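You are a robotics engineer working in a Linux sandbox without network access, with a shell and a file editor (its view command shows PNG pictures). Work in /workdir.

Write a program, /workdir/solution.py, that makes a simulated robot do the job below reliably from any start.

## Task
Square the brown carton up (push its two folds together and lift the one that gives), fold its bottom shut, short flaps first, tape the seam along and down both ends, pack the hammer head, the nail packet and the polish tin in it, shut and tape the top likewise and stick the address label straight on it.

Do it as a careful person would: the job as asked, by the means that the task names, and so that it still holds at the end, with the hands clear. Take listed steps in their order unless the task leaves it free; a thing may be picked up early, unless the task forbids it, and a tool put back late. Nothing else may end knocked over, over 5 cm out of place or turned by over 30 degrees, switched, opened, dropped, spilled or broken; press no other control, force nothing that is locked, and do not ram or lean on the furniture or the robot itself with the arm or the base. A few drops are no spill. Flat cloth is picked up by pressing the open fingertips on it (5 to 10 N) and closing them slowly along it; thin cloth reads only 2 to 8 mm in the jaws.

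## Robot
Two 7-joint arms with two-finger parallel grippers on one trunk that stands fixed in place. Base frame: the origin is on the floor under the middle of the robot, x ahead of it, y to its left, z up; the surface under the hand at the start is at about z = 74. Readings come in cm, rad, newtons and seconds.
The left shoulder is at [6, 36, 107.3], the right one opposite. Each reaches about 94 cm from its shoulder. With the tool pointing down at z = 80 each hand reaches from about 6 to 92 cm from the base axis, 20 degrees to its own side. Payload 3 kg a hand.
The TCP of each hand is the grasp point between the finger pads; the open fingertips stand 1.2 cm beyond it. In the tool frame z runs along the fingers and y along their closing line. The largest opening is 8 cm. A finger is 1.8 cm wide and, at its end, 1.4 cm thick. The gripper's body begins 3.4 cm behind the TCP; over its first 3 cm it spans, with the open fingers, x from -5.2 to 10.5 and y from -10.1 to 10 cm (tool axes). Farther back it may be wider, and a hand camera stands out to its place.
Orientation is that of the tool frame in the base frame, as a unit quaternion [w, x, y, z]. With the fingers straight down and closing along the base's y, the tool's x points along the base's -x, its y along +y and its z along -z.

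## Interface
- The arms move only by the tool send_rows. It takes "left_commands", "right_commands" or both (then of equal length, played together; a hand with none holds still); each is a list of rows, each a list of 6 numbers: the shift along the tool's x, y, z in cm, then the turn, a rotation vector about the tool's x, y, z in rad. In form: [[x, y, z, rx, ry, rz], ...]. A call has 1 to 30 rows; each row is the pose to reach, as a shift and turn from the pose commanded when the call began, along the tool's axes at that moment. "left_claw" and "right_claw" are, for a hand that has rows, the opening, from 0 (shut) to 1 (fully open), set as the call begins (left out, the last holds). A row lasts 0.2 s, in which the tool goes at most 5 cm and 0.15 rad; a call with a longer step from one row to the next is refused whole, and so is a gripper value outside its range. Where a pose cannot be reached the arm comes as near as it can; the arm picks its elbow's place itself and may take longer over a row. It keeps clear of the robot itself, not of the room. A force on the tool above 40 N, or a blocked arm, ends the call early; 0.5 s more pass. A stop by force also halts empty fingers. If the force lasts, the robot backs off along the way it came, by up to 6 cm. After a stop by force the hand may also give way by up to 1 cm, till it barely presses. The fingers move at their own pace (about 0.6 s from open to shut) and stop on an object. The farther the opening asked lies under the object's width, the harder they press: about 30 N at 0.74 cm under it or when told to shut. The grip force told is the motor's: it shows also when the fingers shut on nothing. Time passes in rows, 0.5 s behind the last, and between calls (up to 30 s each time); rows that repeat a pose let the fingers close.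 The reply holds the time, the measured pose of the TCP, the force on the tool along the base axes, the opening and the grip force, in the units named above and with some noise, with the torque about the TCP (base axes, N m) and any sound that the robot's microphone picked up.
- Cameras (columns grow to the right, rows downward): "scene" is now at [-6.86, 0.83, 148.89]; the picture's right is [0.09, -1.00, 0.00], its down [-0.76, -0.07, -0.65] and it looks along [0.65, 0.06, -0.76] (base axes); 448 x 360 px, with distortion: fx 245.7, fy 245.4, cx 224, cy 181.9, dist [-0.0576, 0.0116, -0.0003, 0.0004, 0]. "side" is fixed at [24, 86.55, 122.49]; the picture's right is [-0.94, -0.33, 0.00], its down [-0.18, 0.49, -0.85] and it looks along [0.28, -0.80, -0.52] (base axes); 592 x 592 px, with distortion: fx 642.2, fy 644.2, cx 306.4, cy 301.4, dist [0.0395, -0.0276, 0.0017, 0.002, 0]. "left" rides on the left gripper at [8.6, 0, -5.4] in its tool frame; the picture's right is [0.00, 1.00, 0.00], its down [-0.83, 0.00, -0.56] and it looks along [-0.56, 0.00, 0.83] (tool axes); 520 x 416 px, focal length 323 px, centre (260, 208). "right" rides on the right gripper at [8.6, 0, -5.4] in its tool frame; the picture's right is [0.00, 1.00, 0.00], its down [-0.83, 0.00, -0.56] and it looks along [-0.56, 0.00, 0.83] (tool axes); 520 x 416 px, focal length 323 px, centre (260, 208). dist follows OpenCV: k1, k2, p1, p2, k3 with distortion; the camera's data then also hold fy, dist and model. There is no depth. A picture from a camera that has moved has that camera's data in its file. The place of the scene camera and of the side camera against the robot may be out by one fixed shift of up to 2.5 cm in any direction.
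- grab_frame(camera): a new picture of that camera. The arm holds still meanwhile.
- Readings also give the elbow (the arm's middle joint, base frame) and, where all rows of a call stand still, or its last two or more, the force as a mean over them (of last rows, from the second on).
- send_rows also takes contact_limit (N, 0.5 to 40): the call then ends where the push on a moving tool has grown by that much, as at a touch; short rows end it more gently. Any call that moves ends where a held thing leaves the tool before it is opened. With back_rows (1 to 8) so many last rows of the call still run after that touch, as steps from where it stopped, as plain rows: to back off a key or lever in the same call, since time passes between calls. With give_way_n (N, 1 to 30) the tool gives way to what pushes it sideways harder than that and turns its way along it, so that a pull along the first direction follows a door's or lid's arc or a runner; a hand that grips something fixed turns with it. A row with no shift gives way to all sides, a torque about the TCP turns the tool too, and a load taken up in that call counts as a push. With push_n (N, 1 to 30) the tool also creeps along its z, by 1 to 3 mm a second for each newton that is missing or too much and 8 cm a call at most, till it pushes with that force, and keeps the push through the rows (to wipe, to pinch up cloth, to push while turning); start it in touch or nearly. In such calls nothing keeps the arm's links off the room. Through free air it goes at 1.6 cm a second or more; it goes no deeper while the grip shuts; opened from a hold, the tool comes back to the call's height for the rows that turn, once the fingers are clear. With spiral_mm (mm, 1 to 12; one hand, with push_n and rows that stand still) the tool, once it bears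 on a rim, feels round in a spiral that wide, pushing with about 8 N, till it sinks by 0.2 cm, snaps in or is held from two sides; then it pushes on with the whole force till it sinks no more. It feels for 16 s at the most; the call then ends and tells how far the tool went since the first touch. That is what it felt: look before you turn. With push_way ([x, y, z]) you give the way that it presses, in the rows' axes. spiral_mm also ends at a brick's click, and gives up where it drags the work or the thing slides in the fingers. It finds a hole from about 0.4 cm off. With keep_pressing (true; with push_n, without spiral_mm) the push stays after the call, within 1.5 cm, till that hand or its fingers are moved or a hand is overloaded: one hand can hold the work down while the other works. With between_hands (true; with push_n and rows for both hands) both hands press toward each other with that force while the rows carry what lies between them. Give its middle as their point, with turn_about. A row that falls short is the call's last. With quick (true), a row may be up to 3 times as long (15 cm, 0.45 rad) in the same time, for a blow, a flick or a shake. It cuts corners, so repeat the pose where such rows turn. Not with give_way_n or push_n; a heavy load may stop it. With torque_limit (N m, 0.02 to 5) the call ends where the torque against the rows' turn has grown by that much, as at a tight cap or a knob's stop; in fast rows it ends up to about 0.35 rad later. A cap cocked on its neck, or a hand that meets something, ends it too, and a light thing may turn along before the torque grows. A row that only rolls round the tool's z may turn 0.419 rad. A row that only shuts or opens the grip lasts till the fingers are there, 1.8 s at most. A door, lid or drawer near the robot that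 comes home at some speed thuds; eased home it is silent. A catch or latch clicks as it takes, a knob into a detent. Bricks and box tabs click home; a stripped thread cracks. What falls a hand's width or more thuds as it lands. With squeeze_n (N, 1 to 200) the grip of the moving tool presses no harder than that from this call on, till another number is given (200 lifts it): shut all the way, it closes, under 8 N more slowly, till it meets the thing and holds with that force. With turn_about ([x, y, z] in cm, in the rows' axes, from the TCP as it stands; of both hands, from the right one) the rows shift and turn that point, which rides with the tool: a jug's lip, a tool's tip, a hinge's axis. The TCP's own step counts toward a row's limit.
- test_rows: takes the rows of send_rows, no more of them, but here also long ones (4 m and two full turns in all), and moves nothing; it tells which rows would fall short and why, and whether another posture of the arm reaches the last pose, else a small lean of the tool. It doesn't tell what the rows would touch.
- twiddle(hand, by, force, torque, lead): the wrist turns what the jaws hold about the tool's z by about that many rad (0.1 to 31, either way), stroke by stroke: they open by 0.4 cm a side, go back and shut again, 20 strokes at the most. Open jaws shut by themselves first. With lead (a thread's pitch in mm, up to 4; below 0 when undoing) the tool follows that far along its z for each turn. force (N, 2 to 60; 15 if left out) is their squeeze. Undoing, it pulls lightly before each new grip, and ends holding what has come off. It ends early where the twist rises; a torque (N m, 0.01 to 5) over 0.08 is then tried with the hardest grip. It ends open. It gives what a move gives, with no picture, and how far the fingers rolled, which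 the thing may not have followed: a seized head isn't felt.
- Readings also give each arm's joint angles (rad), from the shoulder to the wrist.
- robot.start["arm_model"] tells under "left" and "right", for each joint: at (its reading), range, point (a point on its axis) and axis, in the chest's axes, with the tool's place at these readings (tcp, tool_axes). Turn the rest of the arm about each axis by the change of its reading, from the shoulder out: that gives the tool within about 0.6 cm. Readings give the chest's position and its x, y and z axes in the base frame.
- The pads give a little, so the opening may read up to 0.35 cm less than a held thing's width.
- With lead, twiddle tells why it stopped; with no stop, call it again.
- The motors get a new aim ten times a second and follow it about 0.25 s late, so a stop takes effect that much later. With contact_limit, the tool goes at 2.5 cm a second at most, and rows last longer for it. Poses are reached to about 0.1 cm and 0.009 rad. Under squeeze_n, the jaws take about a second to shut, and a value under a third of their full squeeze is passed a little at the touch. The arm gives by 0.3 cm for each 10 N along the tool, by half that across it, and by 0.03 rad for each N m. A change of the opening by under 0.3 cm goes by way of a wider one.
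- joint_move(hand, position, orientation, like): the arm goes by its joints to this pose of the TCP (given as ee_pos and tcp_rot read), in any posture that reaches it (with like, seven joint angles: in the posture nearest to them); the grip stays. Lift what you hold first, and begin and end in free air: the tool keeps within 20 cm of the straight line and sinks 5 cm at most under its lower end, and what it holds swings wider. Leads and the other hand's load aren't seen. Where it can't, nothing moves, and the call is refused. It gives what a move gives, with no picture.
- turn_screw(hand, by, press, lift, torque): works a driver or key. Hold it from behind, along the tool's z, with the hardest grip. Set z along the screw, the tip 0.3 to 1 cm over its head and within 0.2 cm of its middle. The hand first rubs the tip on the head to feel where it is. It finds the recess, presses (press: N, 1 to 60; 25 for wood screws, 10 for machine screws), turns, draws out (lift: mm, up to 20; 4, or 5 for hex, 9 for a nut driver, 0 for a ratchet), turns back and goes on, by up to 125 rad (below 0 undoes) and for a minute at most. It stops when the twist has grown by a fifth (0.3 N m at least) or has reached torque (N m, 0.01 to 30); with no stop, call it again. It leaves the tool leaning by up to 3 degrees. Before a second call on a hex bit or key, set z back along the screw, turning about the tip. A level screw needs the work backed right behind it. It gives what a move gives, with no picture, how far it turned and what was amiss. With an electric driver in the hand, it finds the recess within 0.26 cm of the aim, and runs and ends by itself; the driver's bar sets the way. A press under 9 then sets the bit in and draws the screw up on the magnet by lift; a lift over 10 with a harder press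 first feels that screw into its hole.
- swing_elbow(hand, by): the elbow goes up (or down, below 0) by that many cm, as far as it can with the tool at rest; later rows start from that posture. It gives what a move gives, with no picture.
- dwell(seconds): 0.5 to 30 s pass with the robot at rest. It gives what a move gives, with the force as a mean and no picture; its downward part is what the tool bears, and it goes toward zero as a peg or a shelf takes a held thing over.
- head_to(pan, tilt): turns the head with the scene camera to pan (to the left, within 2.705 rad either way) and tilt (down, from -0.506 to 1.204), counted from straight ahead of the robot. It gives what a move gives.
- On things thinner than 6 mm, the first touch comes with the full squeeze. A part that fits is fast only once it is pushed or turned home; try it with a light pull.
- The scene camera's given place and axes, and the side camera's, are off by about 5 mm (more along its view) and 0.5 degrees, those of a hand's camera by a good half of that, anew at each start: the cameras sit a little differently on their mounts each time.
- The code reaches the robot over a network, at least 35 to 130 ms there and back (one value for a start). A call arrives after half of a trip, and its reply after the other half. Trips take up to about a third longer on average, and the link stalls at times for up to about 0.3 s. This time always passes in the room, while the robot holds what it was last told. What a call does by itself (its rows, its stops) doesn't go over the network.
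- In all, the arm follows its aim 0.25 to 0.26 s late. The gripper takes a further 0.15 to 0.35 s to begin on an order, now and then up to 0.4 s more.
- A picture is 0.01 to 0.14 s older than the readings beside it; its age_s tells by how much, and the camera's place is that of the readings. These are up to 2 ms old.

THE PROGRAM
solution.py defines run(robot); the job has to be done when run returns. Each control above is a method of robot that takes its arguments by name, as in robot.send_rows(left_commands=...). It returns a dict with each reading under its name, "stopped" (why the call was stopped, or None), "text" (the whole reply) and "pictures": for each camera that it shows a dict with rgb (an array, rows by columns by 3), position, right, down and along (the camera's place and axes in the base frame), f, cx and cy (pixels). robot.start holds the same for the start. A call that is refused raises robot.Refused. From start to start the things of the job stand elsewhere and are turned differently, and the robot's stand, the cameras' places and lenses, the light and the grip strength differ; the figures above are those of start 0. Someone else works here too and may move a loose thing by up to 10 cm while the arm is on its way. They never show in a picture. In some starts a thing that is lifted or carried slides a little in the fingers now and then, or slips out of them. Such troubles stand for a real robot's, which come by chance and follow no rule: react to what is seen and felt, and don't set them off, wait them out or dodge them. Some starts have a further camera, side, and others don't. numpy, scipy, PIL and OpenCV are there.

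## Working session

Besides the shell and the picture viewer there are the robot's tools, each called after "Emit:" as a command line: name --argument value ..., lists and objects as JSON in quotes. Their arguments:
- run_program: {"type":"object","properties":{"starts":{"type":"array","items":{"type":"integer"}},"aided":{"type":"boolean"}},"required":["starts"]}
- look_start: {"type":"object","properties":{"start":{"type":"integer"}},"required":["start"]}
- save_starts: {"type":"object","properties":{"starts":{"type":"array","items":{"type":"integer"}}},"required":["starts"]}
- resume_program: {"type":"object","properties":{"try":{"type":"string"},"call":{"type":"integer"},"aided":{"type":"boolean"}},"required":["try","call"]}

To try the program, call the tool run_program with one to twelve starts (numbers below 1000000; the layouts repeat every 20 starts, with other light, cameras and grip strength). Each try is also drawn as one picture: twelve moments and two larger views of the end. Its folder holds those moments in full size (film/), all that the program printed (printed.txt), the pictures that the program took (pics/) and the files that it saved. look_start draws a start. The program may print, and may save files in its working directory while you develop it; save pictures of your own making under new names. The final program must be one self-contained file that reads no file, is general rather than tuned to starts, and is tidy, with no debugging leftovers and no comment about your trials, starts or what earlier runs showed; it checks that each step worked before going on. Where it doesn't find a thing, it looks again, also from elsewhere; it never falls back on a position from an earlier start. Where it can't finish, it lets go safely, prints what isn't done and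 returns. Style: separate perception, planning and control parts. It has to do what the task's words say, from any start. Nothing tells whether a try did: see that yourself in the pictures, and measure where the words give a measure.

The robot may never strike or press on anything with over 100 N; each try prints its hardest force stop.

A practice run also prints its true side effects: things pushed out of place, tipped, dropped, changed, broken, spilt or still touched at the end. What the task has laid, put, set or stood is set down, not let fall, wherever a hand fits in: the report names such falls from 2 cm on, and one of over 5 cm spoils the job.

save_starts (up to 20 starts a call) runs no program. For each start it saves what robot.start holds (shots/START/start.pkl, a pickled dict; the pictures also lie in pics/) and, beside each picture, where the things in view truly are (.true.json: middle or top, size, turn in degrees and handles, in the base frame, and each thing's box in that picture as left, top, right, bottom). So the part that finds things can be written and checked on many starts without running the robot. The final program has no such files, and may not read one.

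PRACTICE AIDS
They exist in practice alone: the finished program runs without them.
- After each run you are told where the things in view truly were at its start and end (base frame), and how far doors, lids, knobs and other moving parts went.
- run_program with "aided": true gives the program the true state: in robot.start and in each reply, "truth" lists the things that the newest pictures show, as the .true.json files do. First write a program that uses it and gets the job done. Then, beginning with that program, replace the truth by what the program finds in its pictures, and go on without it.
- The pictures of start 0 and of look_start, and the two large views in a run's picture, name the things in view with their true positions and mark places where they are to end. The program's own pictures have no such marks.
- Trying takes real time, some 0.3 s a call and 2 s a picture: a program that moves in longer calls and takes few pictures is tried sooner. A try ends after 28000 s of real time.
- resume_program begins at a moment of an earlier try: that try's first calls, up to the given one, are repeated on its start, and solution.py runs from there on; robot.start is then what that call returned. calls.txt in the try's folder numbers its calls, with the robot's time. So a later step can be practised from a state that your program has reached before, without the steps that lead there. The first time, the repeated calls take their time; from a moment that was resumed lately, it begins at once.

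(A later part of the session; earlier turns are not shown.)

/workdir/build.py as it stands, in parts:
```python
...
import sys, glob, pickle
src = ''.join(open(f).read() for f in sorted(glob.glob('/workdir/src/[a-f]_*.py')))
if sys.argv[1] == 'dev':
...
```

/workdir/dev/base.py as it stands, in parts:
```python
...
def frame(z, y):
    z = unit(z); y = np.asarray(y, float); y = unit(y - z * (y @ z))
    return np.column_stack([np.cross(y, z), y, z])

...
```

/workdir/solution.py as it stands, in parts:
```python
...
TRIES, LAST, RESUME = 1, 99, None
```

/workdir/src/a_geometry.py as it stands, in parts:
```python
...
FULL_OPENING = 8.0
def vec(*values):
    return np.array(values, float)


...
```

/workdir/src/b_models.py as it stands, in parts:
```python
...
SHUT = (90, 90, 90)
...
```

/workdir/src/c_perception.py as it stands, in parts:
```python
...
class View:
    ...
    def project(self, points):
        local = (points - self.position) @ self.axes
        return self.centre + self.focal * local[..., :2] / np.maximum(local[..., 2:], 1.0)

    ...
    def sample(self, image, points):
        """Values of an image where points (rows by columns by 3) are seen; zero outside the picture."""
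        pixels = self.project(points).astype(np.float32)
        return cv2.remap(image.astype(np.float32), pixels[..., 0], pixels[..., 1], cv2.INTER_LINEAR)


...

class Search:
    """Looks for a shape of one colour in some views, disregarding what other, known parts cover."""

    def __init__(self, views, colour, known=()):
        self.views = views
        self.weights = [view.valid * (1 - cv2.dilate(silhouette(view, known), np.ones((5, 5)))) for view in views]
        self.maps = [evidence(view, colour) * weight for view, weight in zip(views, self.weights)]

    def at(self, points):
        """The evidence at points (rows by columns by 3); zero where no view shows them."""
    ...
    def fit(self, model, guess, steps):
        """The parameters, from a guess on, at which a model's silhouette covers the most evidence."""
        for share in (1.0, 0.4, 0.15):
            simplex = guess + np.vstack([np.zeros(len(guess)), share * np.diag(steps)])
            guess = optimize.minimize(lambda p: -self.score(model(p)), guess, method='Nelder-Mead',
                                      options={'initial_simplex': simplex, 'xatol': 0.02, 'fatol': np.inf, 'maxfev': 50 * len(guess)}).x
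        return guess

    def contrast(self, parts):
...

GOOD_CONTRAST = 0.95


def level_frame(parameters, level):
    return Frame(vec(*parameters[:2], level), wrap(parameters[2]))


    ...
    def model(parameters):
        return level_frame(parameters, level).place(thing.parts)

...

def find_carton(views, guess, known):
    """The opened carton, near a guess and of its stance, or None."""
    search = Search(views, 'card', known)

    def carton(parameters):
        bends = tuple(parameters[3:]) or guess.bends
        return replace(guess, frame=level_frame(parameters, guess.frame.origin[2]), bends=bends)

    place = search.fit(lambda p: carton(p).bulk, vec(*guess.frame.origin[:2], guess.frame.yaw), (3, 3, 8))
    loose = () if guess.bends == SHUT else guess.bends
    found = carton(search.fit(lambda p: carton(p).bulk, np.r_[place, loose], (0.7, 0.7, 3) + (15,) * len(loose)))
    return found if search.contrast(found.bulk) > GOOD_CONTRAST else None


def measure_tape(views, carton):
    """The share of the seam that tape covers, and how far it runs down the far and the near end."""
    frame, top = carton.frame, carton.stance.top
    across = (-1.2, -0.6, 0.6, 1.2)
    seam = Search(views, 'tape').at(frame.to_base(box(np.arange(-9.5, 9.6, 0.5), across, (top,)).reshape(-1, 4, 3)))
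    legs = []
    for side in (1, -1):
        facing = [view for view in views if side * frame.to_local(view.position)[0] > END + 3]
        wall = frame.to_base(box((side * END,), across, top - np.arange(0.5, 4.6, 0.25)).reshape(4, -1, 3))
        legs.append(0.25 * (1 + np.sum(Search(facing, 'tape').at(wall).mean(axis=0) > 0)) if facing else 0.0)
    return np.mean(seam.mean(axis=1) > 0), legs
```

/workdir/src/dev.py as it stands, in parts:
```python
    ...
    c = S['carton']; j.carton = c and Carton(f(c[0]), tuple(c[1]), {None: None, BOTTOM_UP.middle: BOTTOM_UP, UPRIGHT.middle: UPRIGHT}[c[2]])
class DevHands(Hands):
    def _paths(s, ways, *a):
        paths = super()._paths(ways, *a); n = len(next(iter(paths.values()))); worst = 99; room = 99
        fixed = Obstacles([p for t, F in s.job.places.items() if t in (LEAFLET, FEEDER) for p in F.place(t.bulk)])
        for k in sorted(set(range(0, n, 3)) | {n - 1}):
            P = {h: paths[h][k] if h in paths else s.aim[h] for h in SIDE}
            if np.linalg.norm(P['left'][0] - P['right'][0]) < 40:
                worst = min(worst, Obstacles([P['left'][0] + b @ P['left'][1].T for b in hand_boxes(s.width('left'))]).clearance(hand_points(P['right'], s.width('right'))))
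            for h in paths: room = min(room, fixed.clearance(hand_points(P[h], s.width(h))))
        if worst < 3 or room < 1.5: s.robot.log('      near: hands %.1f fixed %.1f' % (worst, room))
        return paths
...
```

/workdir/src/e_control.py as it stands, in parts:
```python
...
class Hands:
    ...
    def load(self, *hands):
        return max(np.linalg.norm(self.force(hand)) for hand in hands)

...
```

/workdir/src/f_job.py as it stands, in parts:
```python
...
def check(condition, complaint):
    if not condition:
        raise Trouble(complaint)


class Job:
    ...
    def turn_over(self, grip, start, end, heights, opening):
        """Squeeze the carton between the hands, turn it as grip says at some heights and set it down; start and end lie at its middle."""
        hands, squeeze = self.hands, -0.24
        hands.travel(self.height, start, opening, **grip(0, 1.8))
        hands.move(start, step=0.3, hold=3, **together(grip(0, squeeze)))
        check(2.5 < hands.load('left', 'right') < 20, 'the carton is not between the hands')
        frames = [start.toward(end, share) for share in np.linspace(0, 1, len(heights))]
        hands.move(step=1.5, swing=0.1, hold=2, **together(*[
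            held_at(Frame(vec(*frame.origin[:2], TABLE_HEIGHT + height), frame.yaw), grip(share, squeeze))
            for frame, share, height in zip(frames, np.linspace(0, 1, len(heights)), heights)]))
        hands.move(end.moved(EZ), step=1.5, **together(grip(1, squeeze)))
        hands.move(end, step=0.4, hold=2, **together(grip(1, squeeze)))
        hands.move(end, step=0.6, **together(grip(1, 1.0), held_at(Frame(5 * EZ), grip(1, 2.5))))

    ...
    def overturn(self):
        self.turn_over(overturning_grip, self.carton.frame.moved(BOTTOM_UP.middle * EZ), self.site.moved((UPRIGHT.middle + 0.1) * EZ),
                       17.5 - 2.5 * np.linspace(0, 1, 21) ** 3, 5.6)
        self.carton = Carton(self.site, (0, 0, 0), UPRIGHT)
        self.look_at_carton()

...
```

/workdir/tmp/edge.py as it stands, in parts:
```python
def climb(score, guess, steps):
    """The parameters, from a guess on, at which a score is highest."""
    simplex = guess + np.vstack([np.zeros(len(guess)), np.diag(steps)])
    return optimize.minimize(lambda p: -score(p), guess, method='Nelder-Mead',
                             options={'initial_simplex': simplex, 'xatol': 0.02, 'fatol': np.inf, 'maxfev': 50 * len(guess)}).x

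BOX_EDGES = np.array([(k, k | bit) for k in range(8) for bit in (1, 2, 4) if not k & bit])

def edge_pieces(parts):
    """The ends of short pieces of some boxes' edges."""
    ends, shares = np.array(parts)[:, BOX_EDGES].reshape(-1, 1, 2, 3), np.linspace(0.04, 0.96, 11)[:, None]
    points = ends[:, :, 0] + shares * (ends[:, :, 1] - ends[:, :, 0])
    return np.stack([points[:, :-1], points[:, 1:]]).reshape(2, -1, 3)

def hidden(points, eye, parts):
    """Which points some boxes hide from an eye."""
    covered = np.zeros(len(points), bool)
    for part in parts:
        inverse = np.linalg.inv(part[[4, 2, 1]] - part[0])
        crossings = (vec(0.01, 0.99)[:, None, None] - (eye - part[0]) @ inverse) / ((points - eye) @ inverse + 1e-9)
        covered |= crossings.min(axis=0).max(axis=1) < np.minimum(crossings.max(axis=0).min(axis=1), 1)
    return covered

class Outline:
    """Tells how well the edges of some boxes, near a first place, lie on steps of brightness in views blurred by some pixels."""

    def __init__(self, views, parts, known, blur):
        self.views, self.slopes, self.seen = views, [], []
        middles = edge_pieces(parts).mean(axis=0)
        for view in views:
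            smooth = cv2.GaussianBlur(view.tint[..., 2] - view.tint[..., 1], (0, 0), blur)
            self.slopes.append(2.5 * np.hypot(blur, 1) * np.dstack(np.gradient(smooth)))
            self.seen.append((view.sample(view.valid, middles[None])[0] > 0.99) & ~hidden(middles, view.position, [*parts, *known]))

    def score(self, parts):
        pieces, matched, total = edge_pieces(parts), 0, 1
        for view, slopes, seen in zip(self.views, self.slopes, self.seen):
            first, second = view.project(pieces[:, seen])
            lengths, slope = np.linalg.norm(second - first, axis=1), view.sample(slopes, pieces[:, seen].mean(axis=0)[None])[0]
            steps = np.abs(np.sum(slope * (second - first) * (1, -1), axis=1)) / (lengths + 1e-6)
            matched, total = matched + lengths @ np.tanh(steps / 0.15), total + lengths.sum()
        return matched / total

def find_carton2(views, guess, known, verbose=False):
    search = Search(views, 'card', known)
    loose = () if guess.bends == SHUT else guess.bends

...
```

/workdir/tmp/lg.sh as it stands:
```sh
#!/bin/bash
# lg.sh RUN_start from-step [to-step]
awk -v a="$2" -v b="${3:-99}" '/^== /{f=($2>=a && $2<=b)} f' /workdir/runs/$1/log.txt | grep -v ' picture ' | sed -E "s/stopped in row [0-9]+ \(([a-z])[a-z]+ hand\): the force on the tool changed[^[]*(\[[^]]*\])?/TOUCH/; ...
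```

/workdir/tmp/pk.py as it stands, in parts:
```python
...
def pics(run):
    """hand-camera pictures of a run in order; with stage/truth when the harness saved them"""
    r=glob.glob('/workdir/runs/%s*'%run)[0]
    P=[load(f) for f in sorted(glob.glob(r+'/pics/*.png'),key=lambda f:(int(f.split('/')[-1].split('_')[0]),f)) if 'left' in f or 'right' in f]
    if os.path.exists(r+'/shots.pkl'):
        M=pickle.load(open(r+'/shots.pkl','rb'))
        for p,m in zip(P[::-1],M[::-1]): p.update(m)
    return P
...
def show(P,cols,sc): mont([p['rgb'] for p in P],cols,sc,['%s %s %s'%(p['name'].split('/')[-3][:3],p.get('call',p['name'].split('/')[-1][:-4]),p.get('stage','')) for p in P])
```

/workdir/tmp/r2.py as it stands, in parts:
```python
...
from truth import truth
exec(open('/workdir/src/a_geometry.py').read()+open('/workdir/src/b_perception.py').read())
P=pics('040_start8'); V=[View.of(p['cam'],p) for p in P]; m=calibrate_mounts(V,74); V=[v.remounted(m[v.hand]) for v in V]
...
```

```bash
cd /workdir && cat > tmp/ed.py <<'E'
def sub(f,a,b):
    f='/workdir/src/'+{'a':'a_geometry','b':'b_models','c':'c_perception','d':'d_planning','e':'e_control','f':'f_job'}.get(f,f)+'.py'
    s=open(f).read(); assert s.count(a)==1,(f,a[:60],s.count(a)); open(f,'w').write(s.replace(a,b))
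def between(f,a,z,b):
    """replace from the start of a up to (not including) z"""
    g='/workdir/src/'+{'a':'a_geometry','b':'b_models','c':'c_perception','d':'d_planning','e':'e_control','f':'f_job'}.get(f,f)+'.py'
    s=open(g).read(); assert s.count(a)==1,(f,a[:60],s.count(a)); i=s.index(a); k=s.index(z,i+len(a)) if z else len(s); open(g,'w').write(s[:i]+b+s[k:])
E
python - <<'E'
exec(open('/workdir/tmp/ed.py').read())
sub('c','''class Search:
''','''def climb(score, guess, steps):
    """The parameters, from a guess on, at which a score is highest."""
    simplex = guess + np.vstack([np.zeros(len(guess)), np.diag(steps)])
    return optimize.minimize(lambda p: -score(p), guess, method='Nelder-Mead',
                             options={'initial_simplex': simplex, 'xatol': 0.02, 'fatol': np.inf, 'maxfev': 50 * len(guess)}).x


class Search:
''')
between('c','''            simplex = guess + np.vstack([np.zeros(len(guess)), share''','''        return guess
''','''            guess = climb(lambda p: self.score(model(p)), guess, share * vec(*steps))
''')
sub('c','''GOOD_CONTRAST = 0.95
''','''BOX_EDGES = np.array([(k, k | bit) for k in range(8) for bit in (1, 2, 4) if not k & bit])


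def edge_pieces(boxes):
    """The first and the second ends of short pieces of some boxes' edges."""
    ends, shares = np.array(boxes)[:, BOX_EDGES].reshape(-1, 1, 2, 3), np.linspace(0.04, 0.96, 11)[:, None]
    points = ends[:, :, 0] + shares * (ends[:, :, 1] - ends[:, :, 0])
    return np.stack([points[:, :-1], points[:, 1:]]).reshape(2, -1, 3)


def hidden(points, eye, boxes):
    """Which points some boxes hide from an eye."""
    covered = np.zeros(len(points), bool)
    for corners in boxes:
        inverse = np.linalg.inv(corners[[4, 2, 1]] - corners[0])
        crossings = (vec(0.01, 0.99)[:, None, None] - (eye - corners[0]) @ inverse) / ((points - eye) @ inverse + 1e-9)
        covered |= crossings.min(axis=0).max(axis=1) < np.minimum(crossings.max(axis=0).min(axis=1), 1)
    return covered


class Edges:
    """Tells how well the edges of some boxes, near a first place, lie on steps of brightness in views blurred by some pixels."""

    def __init__(self, views, boxes, known, blur):
        middles = edge_pieces(boxes).mean(axis=0)
        self.views = views
        self.slopes = [17 * np.hypot(blur, 1) * np.dstack(np.gradient(cv2.GaussianBlur(view.tint @ (0, -1, 1), (0, 0), blur))) for view in views]
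        self.seen = [(view.sample(view.valid, middles[None])[0] > 0.99) & ~hidden(middles, view.position, [*boxes, *known]) for view in views]

    def score(self, boxes):
        """The share of the visible edges' length that shows."""
        pieces, shown, total = edge_pieces(boxes), 0, 1
        for view, slopes, seen in zip(self.views, self.slopes, self.seen):
            if seen.any():
                runs, slope = np.subtract(*view.project(pieces[:, seen])), view.sample(slopes, pieces[:, seen].mean(axis=0)[None])[0]
                lengths = np.linalg.norm(runs, axis=1) + 1e-6
                shown += lengths @ np.tanh(np.abs((slope * runs) @ (1, -1)) / lengths)
                total += lengths.sum()
        return shown / total


GOOD_CONTRAST, GOOD_EDGES = 0.95, 0.52
''')
between('c','def find_carton(','def measure_tape','''def find_carton(views, guess, known):
    """The opened carton, near a guess and of its stance, or None. Its colour tells roughly where it is, and its edges exactly."""
    search, loose = Search(views, 'card', known), () if guess.bends == SHUT else guess.bends

    def carton(parameters):
        return replace(guess, frame=level_frame(parameters, guess.frame.origin[2]), bends=tuple(parameters[3:]) or guess.bends)

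    def sharpened(parameters):
        for blur in (5, 2.5, 1):
            edges = Edges(views, carton(parameters).bulk, known, blur)
            parameters = climb(lambda p: edges.score(carton(p).bulk), parameters, blur * np.r_[0.15, 0.15, 0.7, [3] * len(loose)])
        return edges.score(carton(parameters).bulk), carton(parameters)

    place = vec(*guess.frame.origin[:2], guess.frame.yaw)
    rough = np.r_[search.fit(lambda p: carton(p).bulk, place, (3, 3, 8)), loose]
    starts = np.r_[place, loose], rough, search.fit(lambda p: carton(p).bulk, rough, (0.7, 0.7, 3) + (15,) * len(loose))
    score, found = max(map(sharpened, starts), key=lambda result: result[0])
    return found if score > GOOD_EDGES else None


''')
sub('dev','''class DevHands(Hands):
''','''class DevHands(Hands):
    def move(s, *a, **k):
        s.ROWS_PER_CALL = FILM[1] if s.robot.stage in FILM[0] and 'limits' not in k else 30
        return super().move(*a, **k)
    def _rows(s, hand, poses):
        if s.ROWS_PER_CALL < 30 and s.robot.calls != getattr(s, 'filmed', 0): s.robot.grab_frame(camera=FILM[2]); s.filmed = s.robot.calls
        return super()._rows(hand, poses)
''')
E
cat build.py
```

```text
"""python build.py final | dev [tries=N] [last=K] [from=RUN:STEP]"""
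import sys, glob, pickle
src = ''.join(open(f).read() for f in sorted(glob.glob('/workdir/src/[a-f]_*.py')))
if sys.argv[1] == 'dev':
    o = dict(a.split('=') for a in sys.argv[2:]); R = None
    if 'from' in o:
        run, step = o['from'].split(':'); R = pickle.load(open(glob.glob('/workdir/runs/%s*' % run)[0] + '/states.pkl', 'rb'))[int(step)]
        print('resume', glob.glob('/workdir/runs/%s*' % run)[0].split('/')[-1], 'call', R['call'])
    src += '\nARM_MODEL = %r\n' % pickle.load(open('/workdir/shots/0/start.pkl', 'rb'))['arm_model']
    src += open('/workdir/src/dev.py').read() + '\nTRIES, LAST, RESUME = %s, %s, %r\n' % (o.get('tries', 1), o.get('last', 99), R)
open('/workdir/solution.py', 'w').write(src); compile(src, 'solution.py', 'exec')
```

```bash
cd /workdir && python - <<'E'
exec(open('/workdir/tmp/ed.py').read())
sub('f','hands, squeeze = self.hands, -0.24','hands, squeeze = self.hands, -0.5')
sub('f',"check(2.5 < hands.load('left', 'right') < 20, 'the carton is not between the hands')","check(6 < hands.load('left', 'right') < 25, 'the carton is not between the hands')")
sub('f',"** 3, 5.6)","** 3, FULL_OPENING)")
s=open('/workdir/build.py').read()
s=s.replace("""'\\nTRIES, LAST, RESUME = %s, %s, %r\\n' % (o.get('tries', 1), o.get('last', 99), R)""","""'\\nTRIES, LAST, RESUME, FILM = %s, %s, %r, %r\\n' % (o.get('tries', 1), o.get('last', 99), R, (o.get('film', '').split(','), int(o.get('rows', 8)), o.get('cam', 'scene')))""")
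open('/workdir/build.py','w').write(s)
E
python build.py dev from=050_start3:7
```

```text
resume 050_start3 call 142
```

Emit:
resume_program --try "050_start3" --call 142 --aided true

```text
start 3: the program ran to its end; ended at 764 s after 98 calls; force stops 0; side effects: order carton back top is still touched; order carton front top is still touched; picture: runs/051_start3/film.png
truly, at the start (base frame, cm): brown carton middle [53.9, 8.7, 74.2], turned -58.0 degrees; hammer head middle [56.1, 37.5, 75.5], turned 76.0 degrees; brown carton inside top [50.5, 6.6, 81.3], turned -58.0 degrees; nail packet middle [43.3, 29.8, 75.4], turned -48.0 degrees; polish tin middle [42.1, -49.7, 75.6], turned -179.0 degrees; address label middle [62.7, 34.2, 81.5], turned -90.0 degrees; label feeder middle [66.5, 34.3, 77.7], turned -90.0 degrees; brown carton left top flap middle [58.8, 15.3, 74.8], turned to 0.0 degrees (shut 90.0, open 0.0); brown carton back bottom flap middle [54.3, -7.5, 75.1], turned to 0.0 degrees (shut 90.0, open 0.0); brown carton right bottom flap middle [56.3, -9.8, 74.4], turned to -0.0 degrees (shut 90.0, open 0.0); brown carton front top flap middle [60.8, 13.0, 74.2], turned to 0.0 degrees (shut 90.0, open 0.0); brown carton back wall middle [61.3, -3.2, 75.1], turned to 178.0 degrees (shut 90.0, open 0.0); brown carton left wall middle [52.3, 11.2, 74.8], turned to 2.0 degrees (shut 90.0, open 0.0); red tape gun middle [57.4, -26.6, 76.9], turned 10.0 degrees; brown carton right wall middle [62.9, -5.8, 74.4], turned to 2.0 degrees (shut 90.0, open 0.0); brown carton front bottom flap middle [47.0, 4.4, 74.2], turned to 0.0 degrees (shut 90.0, open 0.0)
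truly, at the end (base frame, cm): brown carton middle [54.4, -1.7, 78.7], turned -176.0 degrees; hammer head middle [56.9, 8.3, 76.2], turned -178.0 degrees; brown carton inside top [53.8, 5.4, 74.8], turned -176.0 degrees; nail packet middle [57.2, 4.3, 76.1], turned 2.0 degrees; polish tin middle [50.1, 4.2, 76.3], turned 25.0 degrees; address label middle [62.7, 34.2, 81.5], turned -90.0 degrees; brown carton back top flap middle [53.3, 11.4, 86.7], turned to 19.5 degrees (shut 90.0, open 0.0); brown carton front top flap middle [54.2, -0.3, 86.6], turned to 23.6 degrees (shut 90.0, open 0.0); brown carton left top flap middle [60.4, 5.9, 83.3], turned to 83.1 degrees (shut 90.0, open 0.0); brown carton back wall middle [53.2, 12.6, 78.7], turned to 90.4 degrees (shut 90.0, open 0.0); brown carton left wall middle [63.9, 6.2, 78.7], turned to 89.6 degrees (shut 90.0, open 0.0); brown carton right top flap middle [47.1, 4.9, 83.4], turned to 81.7 degrees (shut 90.0, open 0.0); brown carton left bottom flap middle [60.4, 5.9, 74.5], turned to 89.6 degrees (shut 90.0, open 0.0); brown carton back bottom flap middle [53.5, 9.0, 74.2], turned to 90.0 degrees (shut 90.0, open 0.0); brown carton front bottom flap middle [54.1, 1.8, 74.2], turned to 90.0 degrees (shut 90.0, open 0.0); brown carton right wall middle [43.6, 4.7, 78.7], turned to 89.6 degrees (shut 90.0, open 0.0)
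truly, parts that move: brown carton left top flap turns from 90 (shut) to 0 (open) degrees: 0 at the start, 0 to 136.1 on the way, 83.1 at the end; brown carton back bottom flap turns from 90 (shut) to 0 (open) degrees: 0 at the start, -0.3 to 90.5 on the way, 90 at the end; brown carton right bottom flap turns from 90 (shut) to 0 (open) degrees: -0 at the start, -0 to 156.9 on the way, 89.7 at the end; brown carton front top flap turns from 90 (shut) to 0 (open) degrees: 0 at the start, -155.2 to 23.6 on the way, 23.6 at the end; brown carton back wall turns from 90 (shut) to 0 (open) degrees: 178 at the start, 45 to 178 on the way, 90.4 at the end; brown carton left wall turns from 90 (shut) to 0 (open) degrees: 2 at the start, 2 to 135 on the way, 89.6 at the end; brown carton right wall turns from 90 (shut) to 0 (open) degrees: 2 at the start, 2 to 135 on the way, 89.6 at the end; brown carton front bottom flap turns from 90 (shut) to 0 (open) degrees: 0 at the start, 0 to 90.6 on the way, 90 at the end
call 240, shut and tape the top: the long flaps catch on the short ones
```

```bash
cd /workdir && tmp/lg.sh 051_start3 7 | grep -vE 'F\[ ?-?[01]\.[0-9]? +-?[01]\.[0-9]? +-?[01]\.[0-9]? ?\] T0.0[0-9] w(7.9|8.0)' ; python -c "
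import sys; sys.path.insert(0,'tmp')
from pk import *
P=[p for p in pics('051_start3') if p.get('stage') in ('s9','s10','s11','s12','s13')]
print([(p['call'],p['cam']) for p in P]); show(P[1:2]+P[-8:],3,0.8)"
```

```text
== 7 turn the carton upright site (53.0,6.0,-2.5)
144 s7 L[0.2 8.7 11.7] F[0.1 9. 0.1] T0.02 w7.99 R[0.1 -8.9 11.7] F[-0.3 -9.1 0.3] T0.08 w8.00 
145 s7 L[-0.9 8.8 17.3] F[-0.8 9.8 -0.5] T0.10 w8.00 R[-1.5 -8.5 17.3] F[-0.5 -10.6 -0.2] T0.13 w8.00 
146 s7 L[0.7 9.2 17.3] F[1. 10.1 0. ] T0.06 w8.00 R[-0.5 -8.4 17.3] F[-1.6 -9.5 -0.3] T0.08 w8.00 
147 s7 L[0.6 9.2 8.2] F[0.6 6.3 0.4] T0.08 w8.00 R[-0.6 -8.5 8. ] F[0. -7.4 -0.8] T0.08 w8.00 
148 s7 L[0.6 9.2 7.1] F[1.3 7.4 -0.2] T0.04 w8.00 R[-0.5 -8.5 7.1] F[-1.6 -7.6 -0.9] T0.02 w8.00 
 carton (53.5,5.9,-0.7) [5. 4. 1.] true (53.5,5.9,-0.4) bbf=90 btf=1 bw=92 ftf=0 ltf=0 lw=88 rbf=93 rtf=-0 rw=88
== 8 spread the long top flaps site (53.0,6.0,-2.5)
154 s8 L[0.2 5.2 19.2] F[-0. 0.1 -0.6] T0.04 w4.00 R[0. -5.4 19.2] F[0.6 1. -0.4] T0.02 w4.01 
155 s8 L[0.2 9.8 7.3] F[0.5 4.3 4.1] T0.16 w4.00 R[ 0.2 -10. 7.4] F[0.4 -4.4 5.5] T0.17 w4.00 
156 s8 dwel L[0.2 9.8 7.3] F[0.2 4.9 4.7] T0.09 w4.00 R[0.2 -9.9 7.3] F[1.6 -3.3 3.9] T0.17 w4.00 
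157 s8 L[0.1 12.6 18. ] F[-0.4 -0.1 -0.4] T0.05 w4.00 R[ 0.1 -12.8 18. ] F[-0.1 0.1 -0.3] T0.01 w4.02 
 carton (53.5,5.8,-1.5) [ -94. -100. 0.] true (53.5,5.8,0.4) bbf=90 btf=-94 bw=92 ftf=-94 ltf=0 lw=88 rbf=92 rtf=-0 rw=88
== 9 pack the hammer head site (53.0,6.0,-2.5)
 found hammer head (56.3,37.4,77.6) [([56.1, 37.5], 76.0, 0)]
 near: hands 99.0 fixed 0.7
163 s9 L[2.4 31.9 5.4] F[-0.6 1.1 -0.7] T0.05 w0.00 LIM[0.1 0.4 0. 2.5 0.6 -0.1 -3.6] 
 near: hands 99.0 fixed 0.7
164 s9 p L[2.5 31.9 4.4] F[-1.6 -0.1 8.8] T0.07 w0.00 LIM[0. 0.5 0.1 2.5 0.6 -0.1 -3.6] 
 near: hands 99.0 fixed 0.7
165 s9 p L[2.3 40.8 4.4] F[0.1 -2.9 7.6] T0.11 w0.00 LIM[-0.3 0.5 0.2 2.4 0.3 -0.1 -3.7] 
166 s9 L[2.2 40.9 17.4] F[0.1 -0.4 -0.2] T0.06 w0.00 
 found hammer head (56.3,45.5,81.3) [([56.3, 45.6], 80.0, 0)]
 found hammer head (56.1,45.3,78.9) [([56.3, 45.6], 80.0, 0)]
171 s9 L[1.7 39.7 7. ] F[-0. 0.1 1.2] T0.02 w5.40 
 near: hands 99.0 fixed 0.5
172 s9 c L[1.6 39.6 2.5] F[0.1 0.1 0. ] T0.02 w5.40 
 near: hands 99.0 fixed 0.5
173 s9 L[1.6 39.7 2.5] F[0.1 0.1 -0.1] T0.06 w2.98 
174 s9 L[3.4 16.2 15. ] F[-0.1 0.1 -4.9] T0.03 w2.98 
175 s9 L[3.5 3.2 8.4] F[-0.6 -0.3 -5.5] T0.02 w2.98 
176 s9 c L[3.4 3.2 6.1] F[-0.3 0.1 -3.7] T0.03 w2.98 TOUCH
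177 s9 L[3.4 3.2 6.1] F[0.2 -0.2 0.1] T0.03 w4.20 
178 s9 L[3.2 3.2 20.2] F[0.1 -0.3 0.7] T0.03 w4.20 
 carton (53.6,6.6,-1.2) [-94. -94. 2.] true (53.5,6.6,1.2) bbf=90 btf=-94 bw=92 fbf=90 ftf=-93 lbf=90 ltf=0 lw=88 rbf=92 rtf=-0 rw=88
== 10 pack the nail packet site (53.0,6.0,-2.5)
 found nail packet (46.7,35.7,132.0) [([46.8, 35.8], -48.0, 0)]
186 s10 L[-7.4 28.8 6.8] F[-0.8 0.9 0.4] T0.04 w6.90 
187 s10 c L[-7.6 28.9 2.4] F[0.1 -0.4 0.1] T0.04 w6.90 
188 s10 L[-7.6 29. 2.4] F[0.9 0.5 -0.6] T0.05 w4.49 
189 s10 L[3.2 16. 14.8] F[0.2 -0.5 -1.3] T0.04 w4.49 
190 s10 L[3.3 -2.1 8.4] F[1.2 0.4 -2.1] T0.03 w4.49 
191 s10 c L[3.4 -2. 6. ] F[0.3 0.7 0.2] T0.07 w4.49 TOUCH
192 s10 L[3.3 -1.9 6. ] F[-0.3 1.4 0.8] T0.05 w5.70 
193 s10 L[3.5 -2.1 20.1] F[-0.3 -0. -0.1] T0.05 w5.70 
 near: hands 1.4 fixed 17.9
 near: hands 2.3 fixed 18.1
 carton (53.5,6.3,-0.3) [ -93. -113. 2.] true (53.5,6.2,1.6) bbf=90 btf=-94 bw=92 fbf=90 ftf=-93 lbf=90 ltf=0 lw=88 rbf=92 rtf=-0 rw=88
== 11 pack the polish tin site (53.0,6.0,-2.5)
 found polish tin (42.1,-49.7,0.6) [([42.1, -49.7], -179.0, 0)]
203 s11 R[-11.1 -56.3 2.9] F[0.8 -0.2 0.3] T0.04 w5.26 
204 s11 R[-3.9 -16.3 15.1] F[0.3 -0.4 -0.1] T0.02 w5.26 
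205 s11 R[-3.9 -16.3 15.1] F[0.5 -0.6 0.1] T0.05 w5.26 
206 s11 R[-3.8 -0.8 8.6] F[-0.8 0.5 -0.8] T0.04 w5.26 
207 s11 c R[-3.9 -0.7 6. ] F[0.2 -0.7 0.8] T0.02 w5.26 TOUCH
208 s11 R[-3.9 -0.7 6. ] F[-0.1 0.5 0.1] T0.02 w6.42 
209 s11 R[-3.8 -0.8 20. ] F[-0.4 0.2 1.1] T0.02 w6.42 
 near: hands 1.7 fixed 16.6
 near: hands 2.6 fixed 18.8
 carton (53.6,6.3,-0.2) [ -94. -129. -0.] true (53.5,6.2,1.6) bbf=90 btf=-94 bw=92 fbf=90 ftf=-93 lbf=90 ltf=0 lw=88 rbf=90 rtf=-0 rw=88
== 12 fold the short top flaps site (53.0,6.0,-2.5)
216 s12 L[11.6 -0. 8.7] F[-2.8 -0. 4.3] T0.23 w8.00 R[-11.6 0. 8.7] F[2.4 -0.1 5. ] T0.19 w8.01 
217 s12 L[11.8 0. 8.3] F[-1.5 0.4 6.4] T0.24 w8.00 R[-11.8 0.1 8.3] F[1.9 0.3 4.2] T0.20 w8.01 
218 s12 L[12. -0. 8.] F[-1.8 -0.1 3.9] T0.24 w8.00 R[-11.9 0. 8. ] F[3. 0.5 3.3] T0.18 w8.01 
219 s12 L[12.1 -0. 7.8] F[-5.7 0.4 6.7] T0.32 w8.00 R[-12.1 0.1 7.7] F[5.2 -1.6 6. ] T0.29 w8.01 
220 s12 L[12.2 -0. 7.7] F[-15.7 3.9 15.3] T0.77 w8.01 R[-12.1 0.1 7.7] F[13.4 -1. 8.4] T0.50 w8.01 
221 s12 dwel L[12.2 -0.1 7.8] F[-15.3 2.7 15.4] T0.71 w8.01 R[-12.1 0.1 7.7] F[13.4 -0.4 8.5] T0.46 w8.01 
222 s12 dwel L[12.2 -0.1 7.8] F[-13.1 1.1 14.8] T0.74 w8.01 R[-12.1 0.1 7.7] F[13.6 -1.3 8.2] T0.44 w8.01 
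223 s12 dwel L[12.2 -0.1 7.8] F[-13.3 0.1 16.4] T0.74 w8.01 R[-12.2 0.1 7.7] F[13.8 -0.4 9. ] T0.47 w8.01 
 carton (53.5,6.1,0.7) [ -93. -128. 85.] true (53.5,6.2,1.2) bbf=90 btf=-94 bw=92 fbf=90 ftf=-93 lbf=90 ltf=82 lw=88 rbf=90 rtf=81 rw=88
== 13 shut and tape the top site (53.0,6.0,-2.5)
229 s13 L[-0.1 13. 6.9] F[0.3 -0.4 2.6] T0.08 w3.96 R[ 0.1 -12.8 6.7] F[-1. -1.4 2. ] T0.07 w4.00 
230 s13 L[-0.1 12.8 2.7] F[-0.6 1.8 0.4] T0.08 w3.97 R[ 0. -12.8 2.6] F[0. 0.2 1.3] T0.08 w3.95 
231 s13 L[-0. 8.1 14.5] F[-0.6 5.1 -1.4] T0.14 w3.98 R[-0. -8.1 14.4] F[0.2 -4.5 -2.4] T0.04 w3.96 
232 s13 dwel L[0. 8. 14.5] F[0. 2.4 -1.2] T0.06 w3.97 R[0. -8. 14.4] F[-0.2 -1.9 -0.8] T0.07 w3.94 
233 s13 L[-0.1 14.1 14.7] F[-0.5 -0.8 -0.4] T0.04 w3.97 R[-0.1 -14. 14.3] F[-1.1 1. 0.1] T0.04 w3.94 
 carton (53.6,5.9,1.9) [-17. -14. 83.] true (53.5,6.0,2.4) bbf=90 btf=-16 bw=92 fbf=90 ftf=-13 lbf=90 ltf=82 lw=88 rbf=90 rtf=81 rw=88
238 s13 L[2.1 14.4 16.8] F[-1. 0.8 -0.3] T0.04 w1.00 R[ 7.5 -14.5 16.3] F[0.1 -0.3 0.5] T0.03 w0.91 
239 s13 L[2. 12.1 14.1] F[-0.4 0.7 -0.2] T0.02 w1.00 R[ 7.4 -12.4 13.8] F[0.1 -0.6 -0.1] T0.04 w0.91 
240 s13 c L[2.1 6.4 15.6] F[-1. 2.6 1.1] T0.04 w0.99 R[7.9 -6.7 15. ] F[0.3 -4.5 0.7] T0.05 w0.94 TOUCH
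 TROUBLE the long flaps catch on the short ones ['shut_and_tape', 'shut_long_flaps', 'check']
[(162, 'left'), (168, 'left'), (170, 'left'), (180, 'left'), (182, 'left'), (183, 'right'), (185, 'left'), (195, 'left'), (197, 'left'), (198, 'right'), (200, 'right'), (211, 'right'), (213, 'left'), (214, 'right'), (227, 'left'), (228, 'right'), (236, 'left'), (237, 'right')]
```

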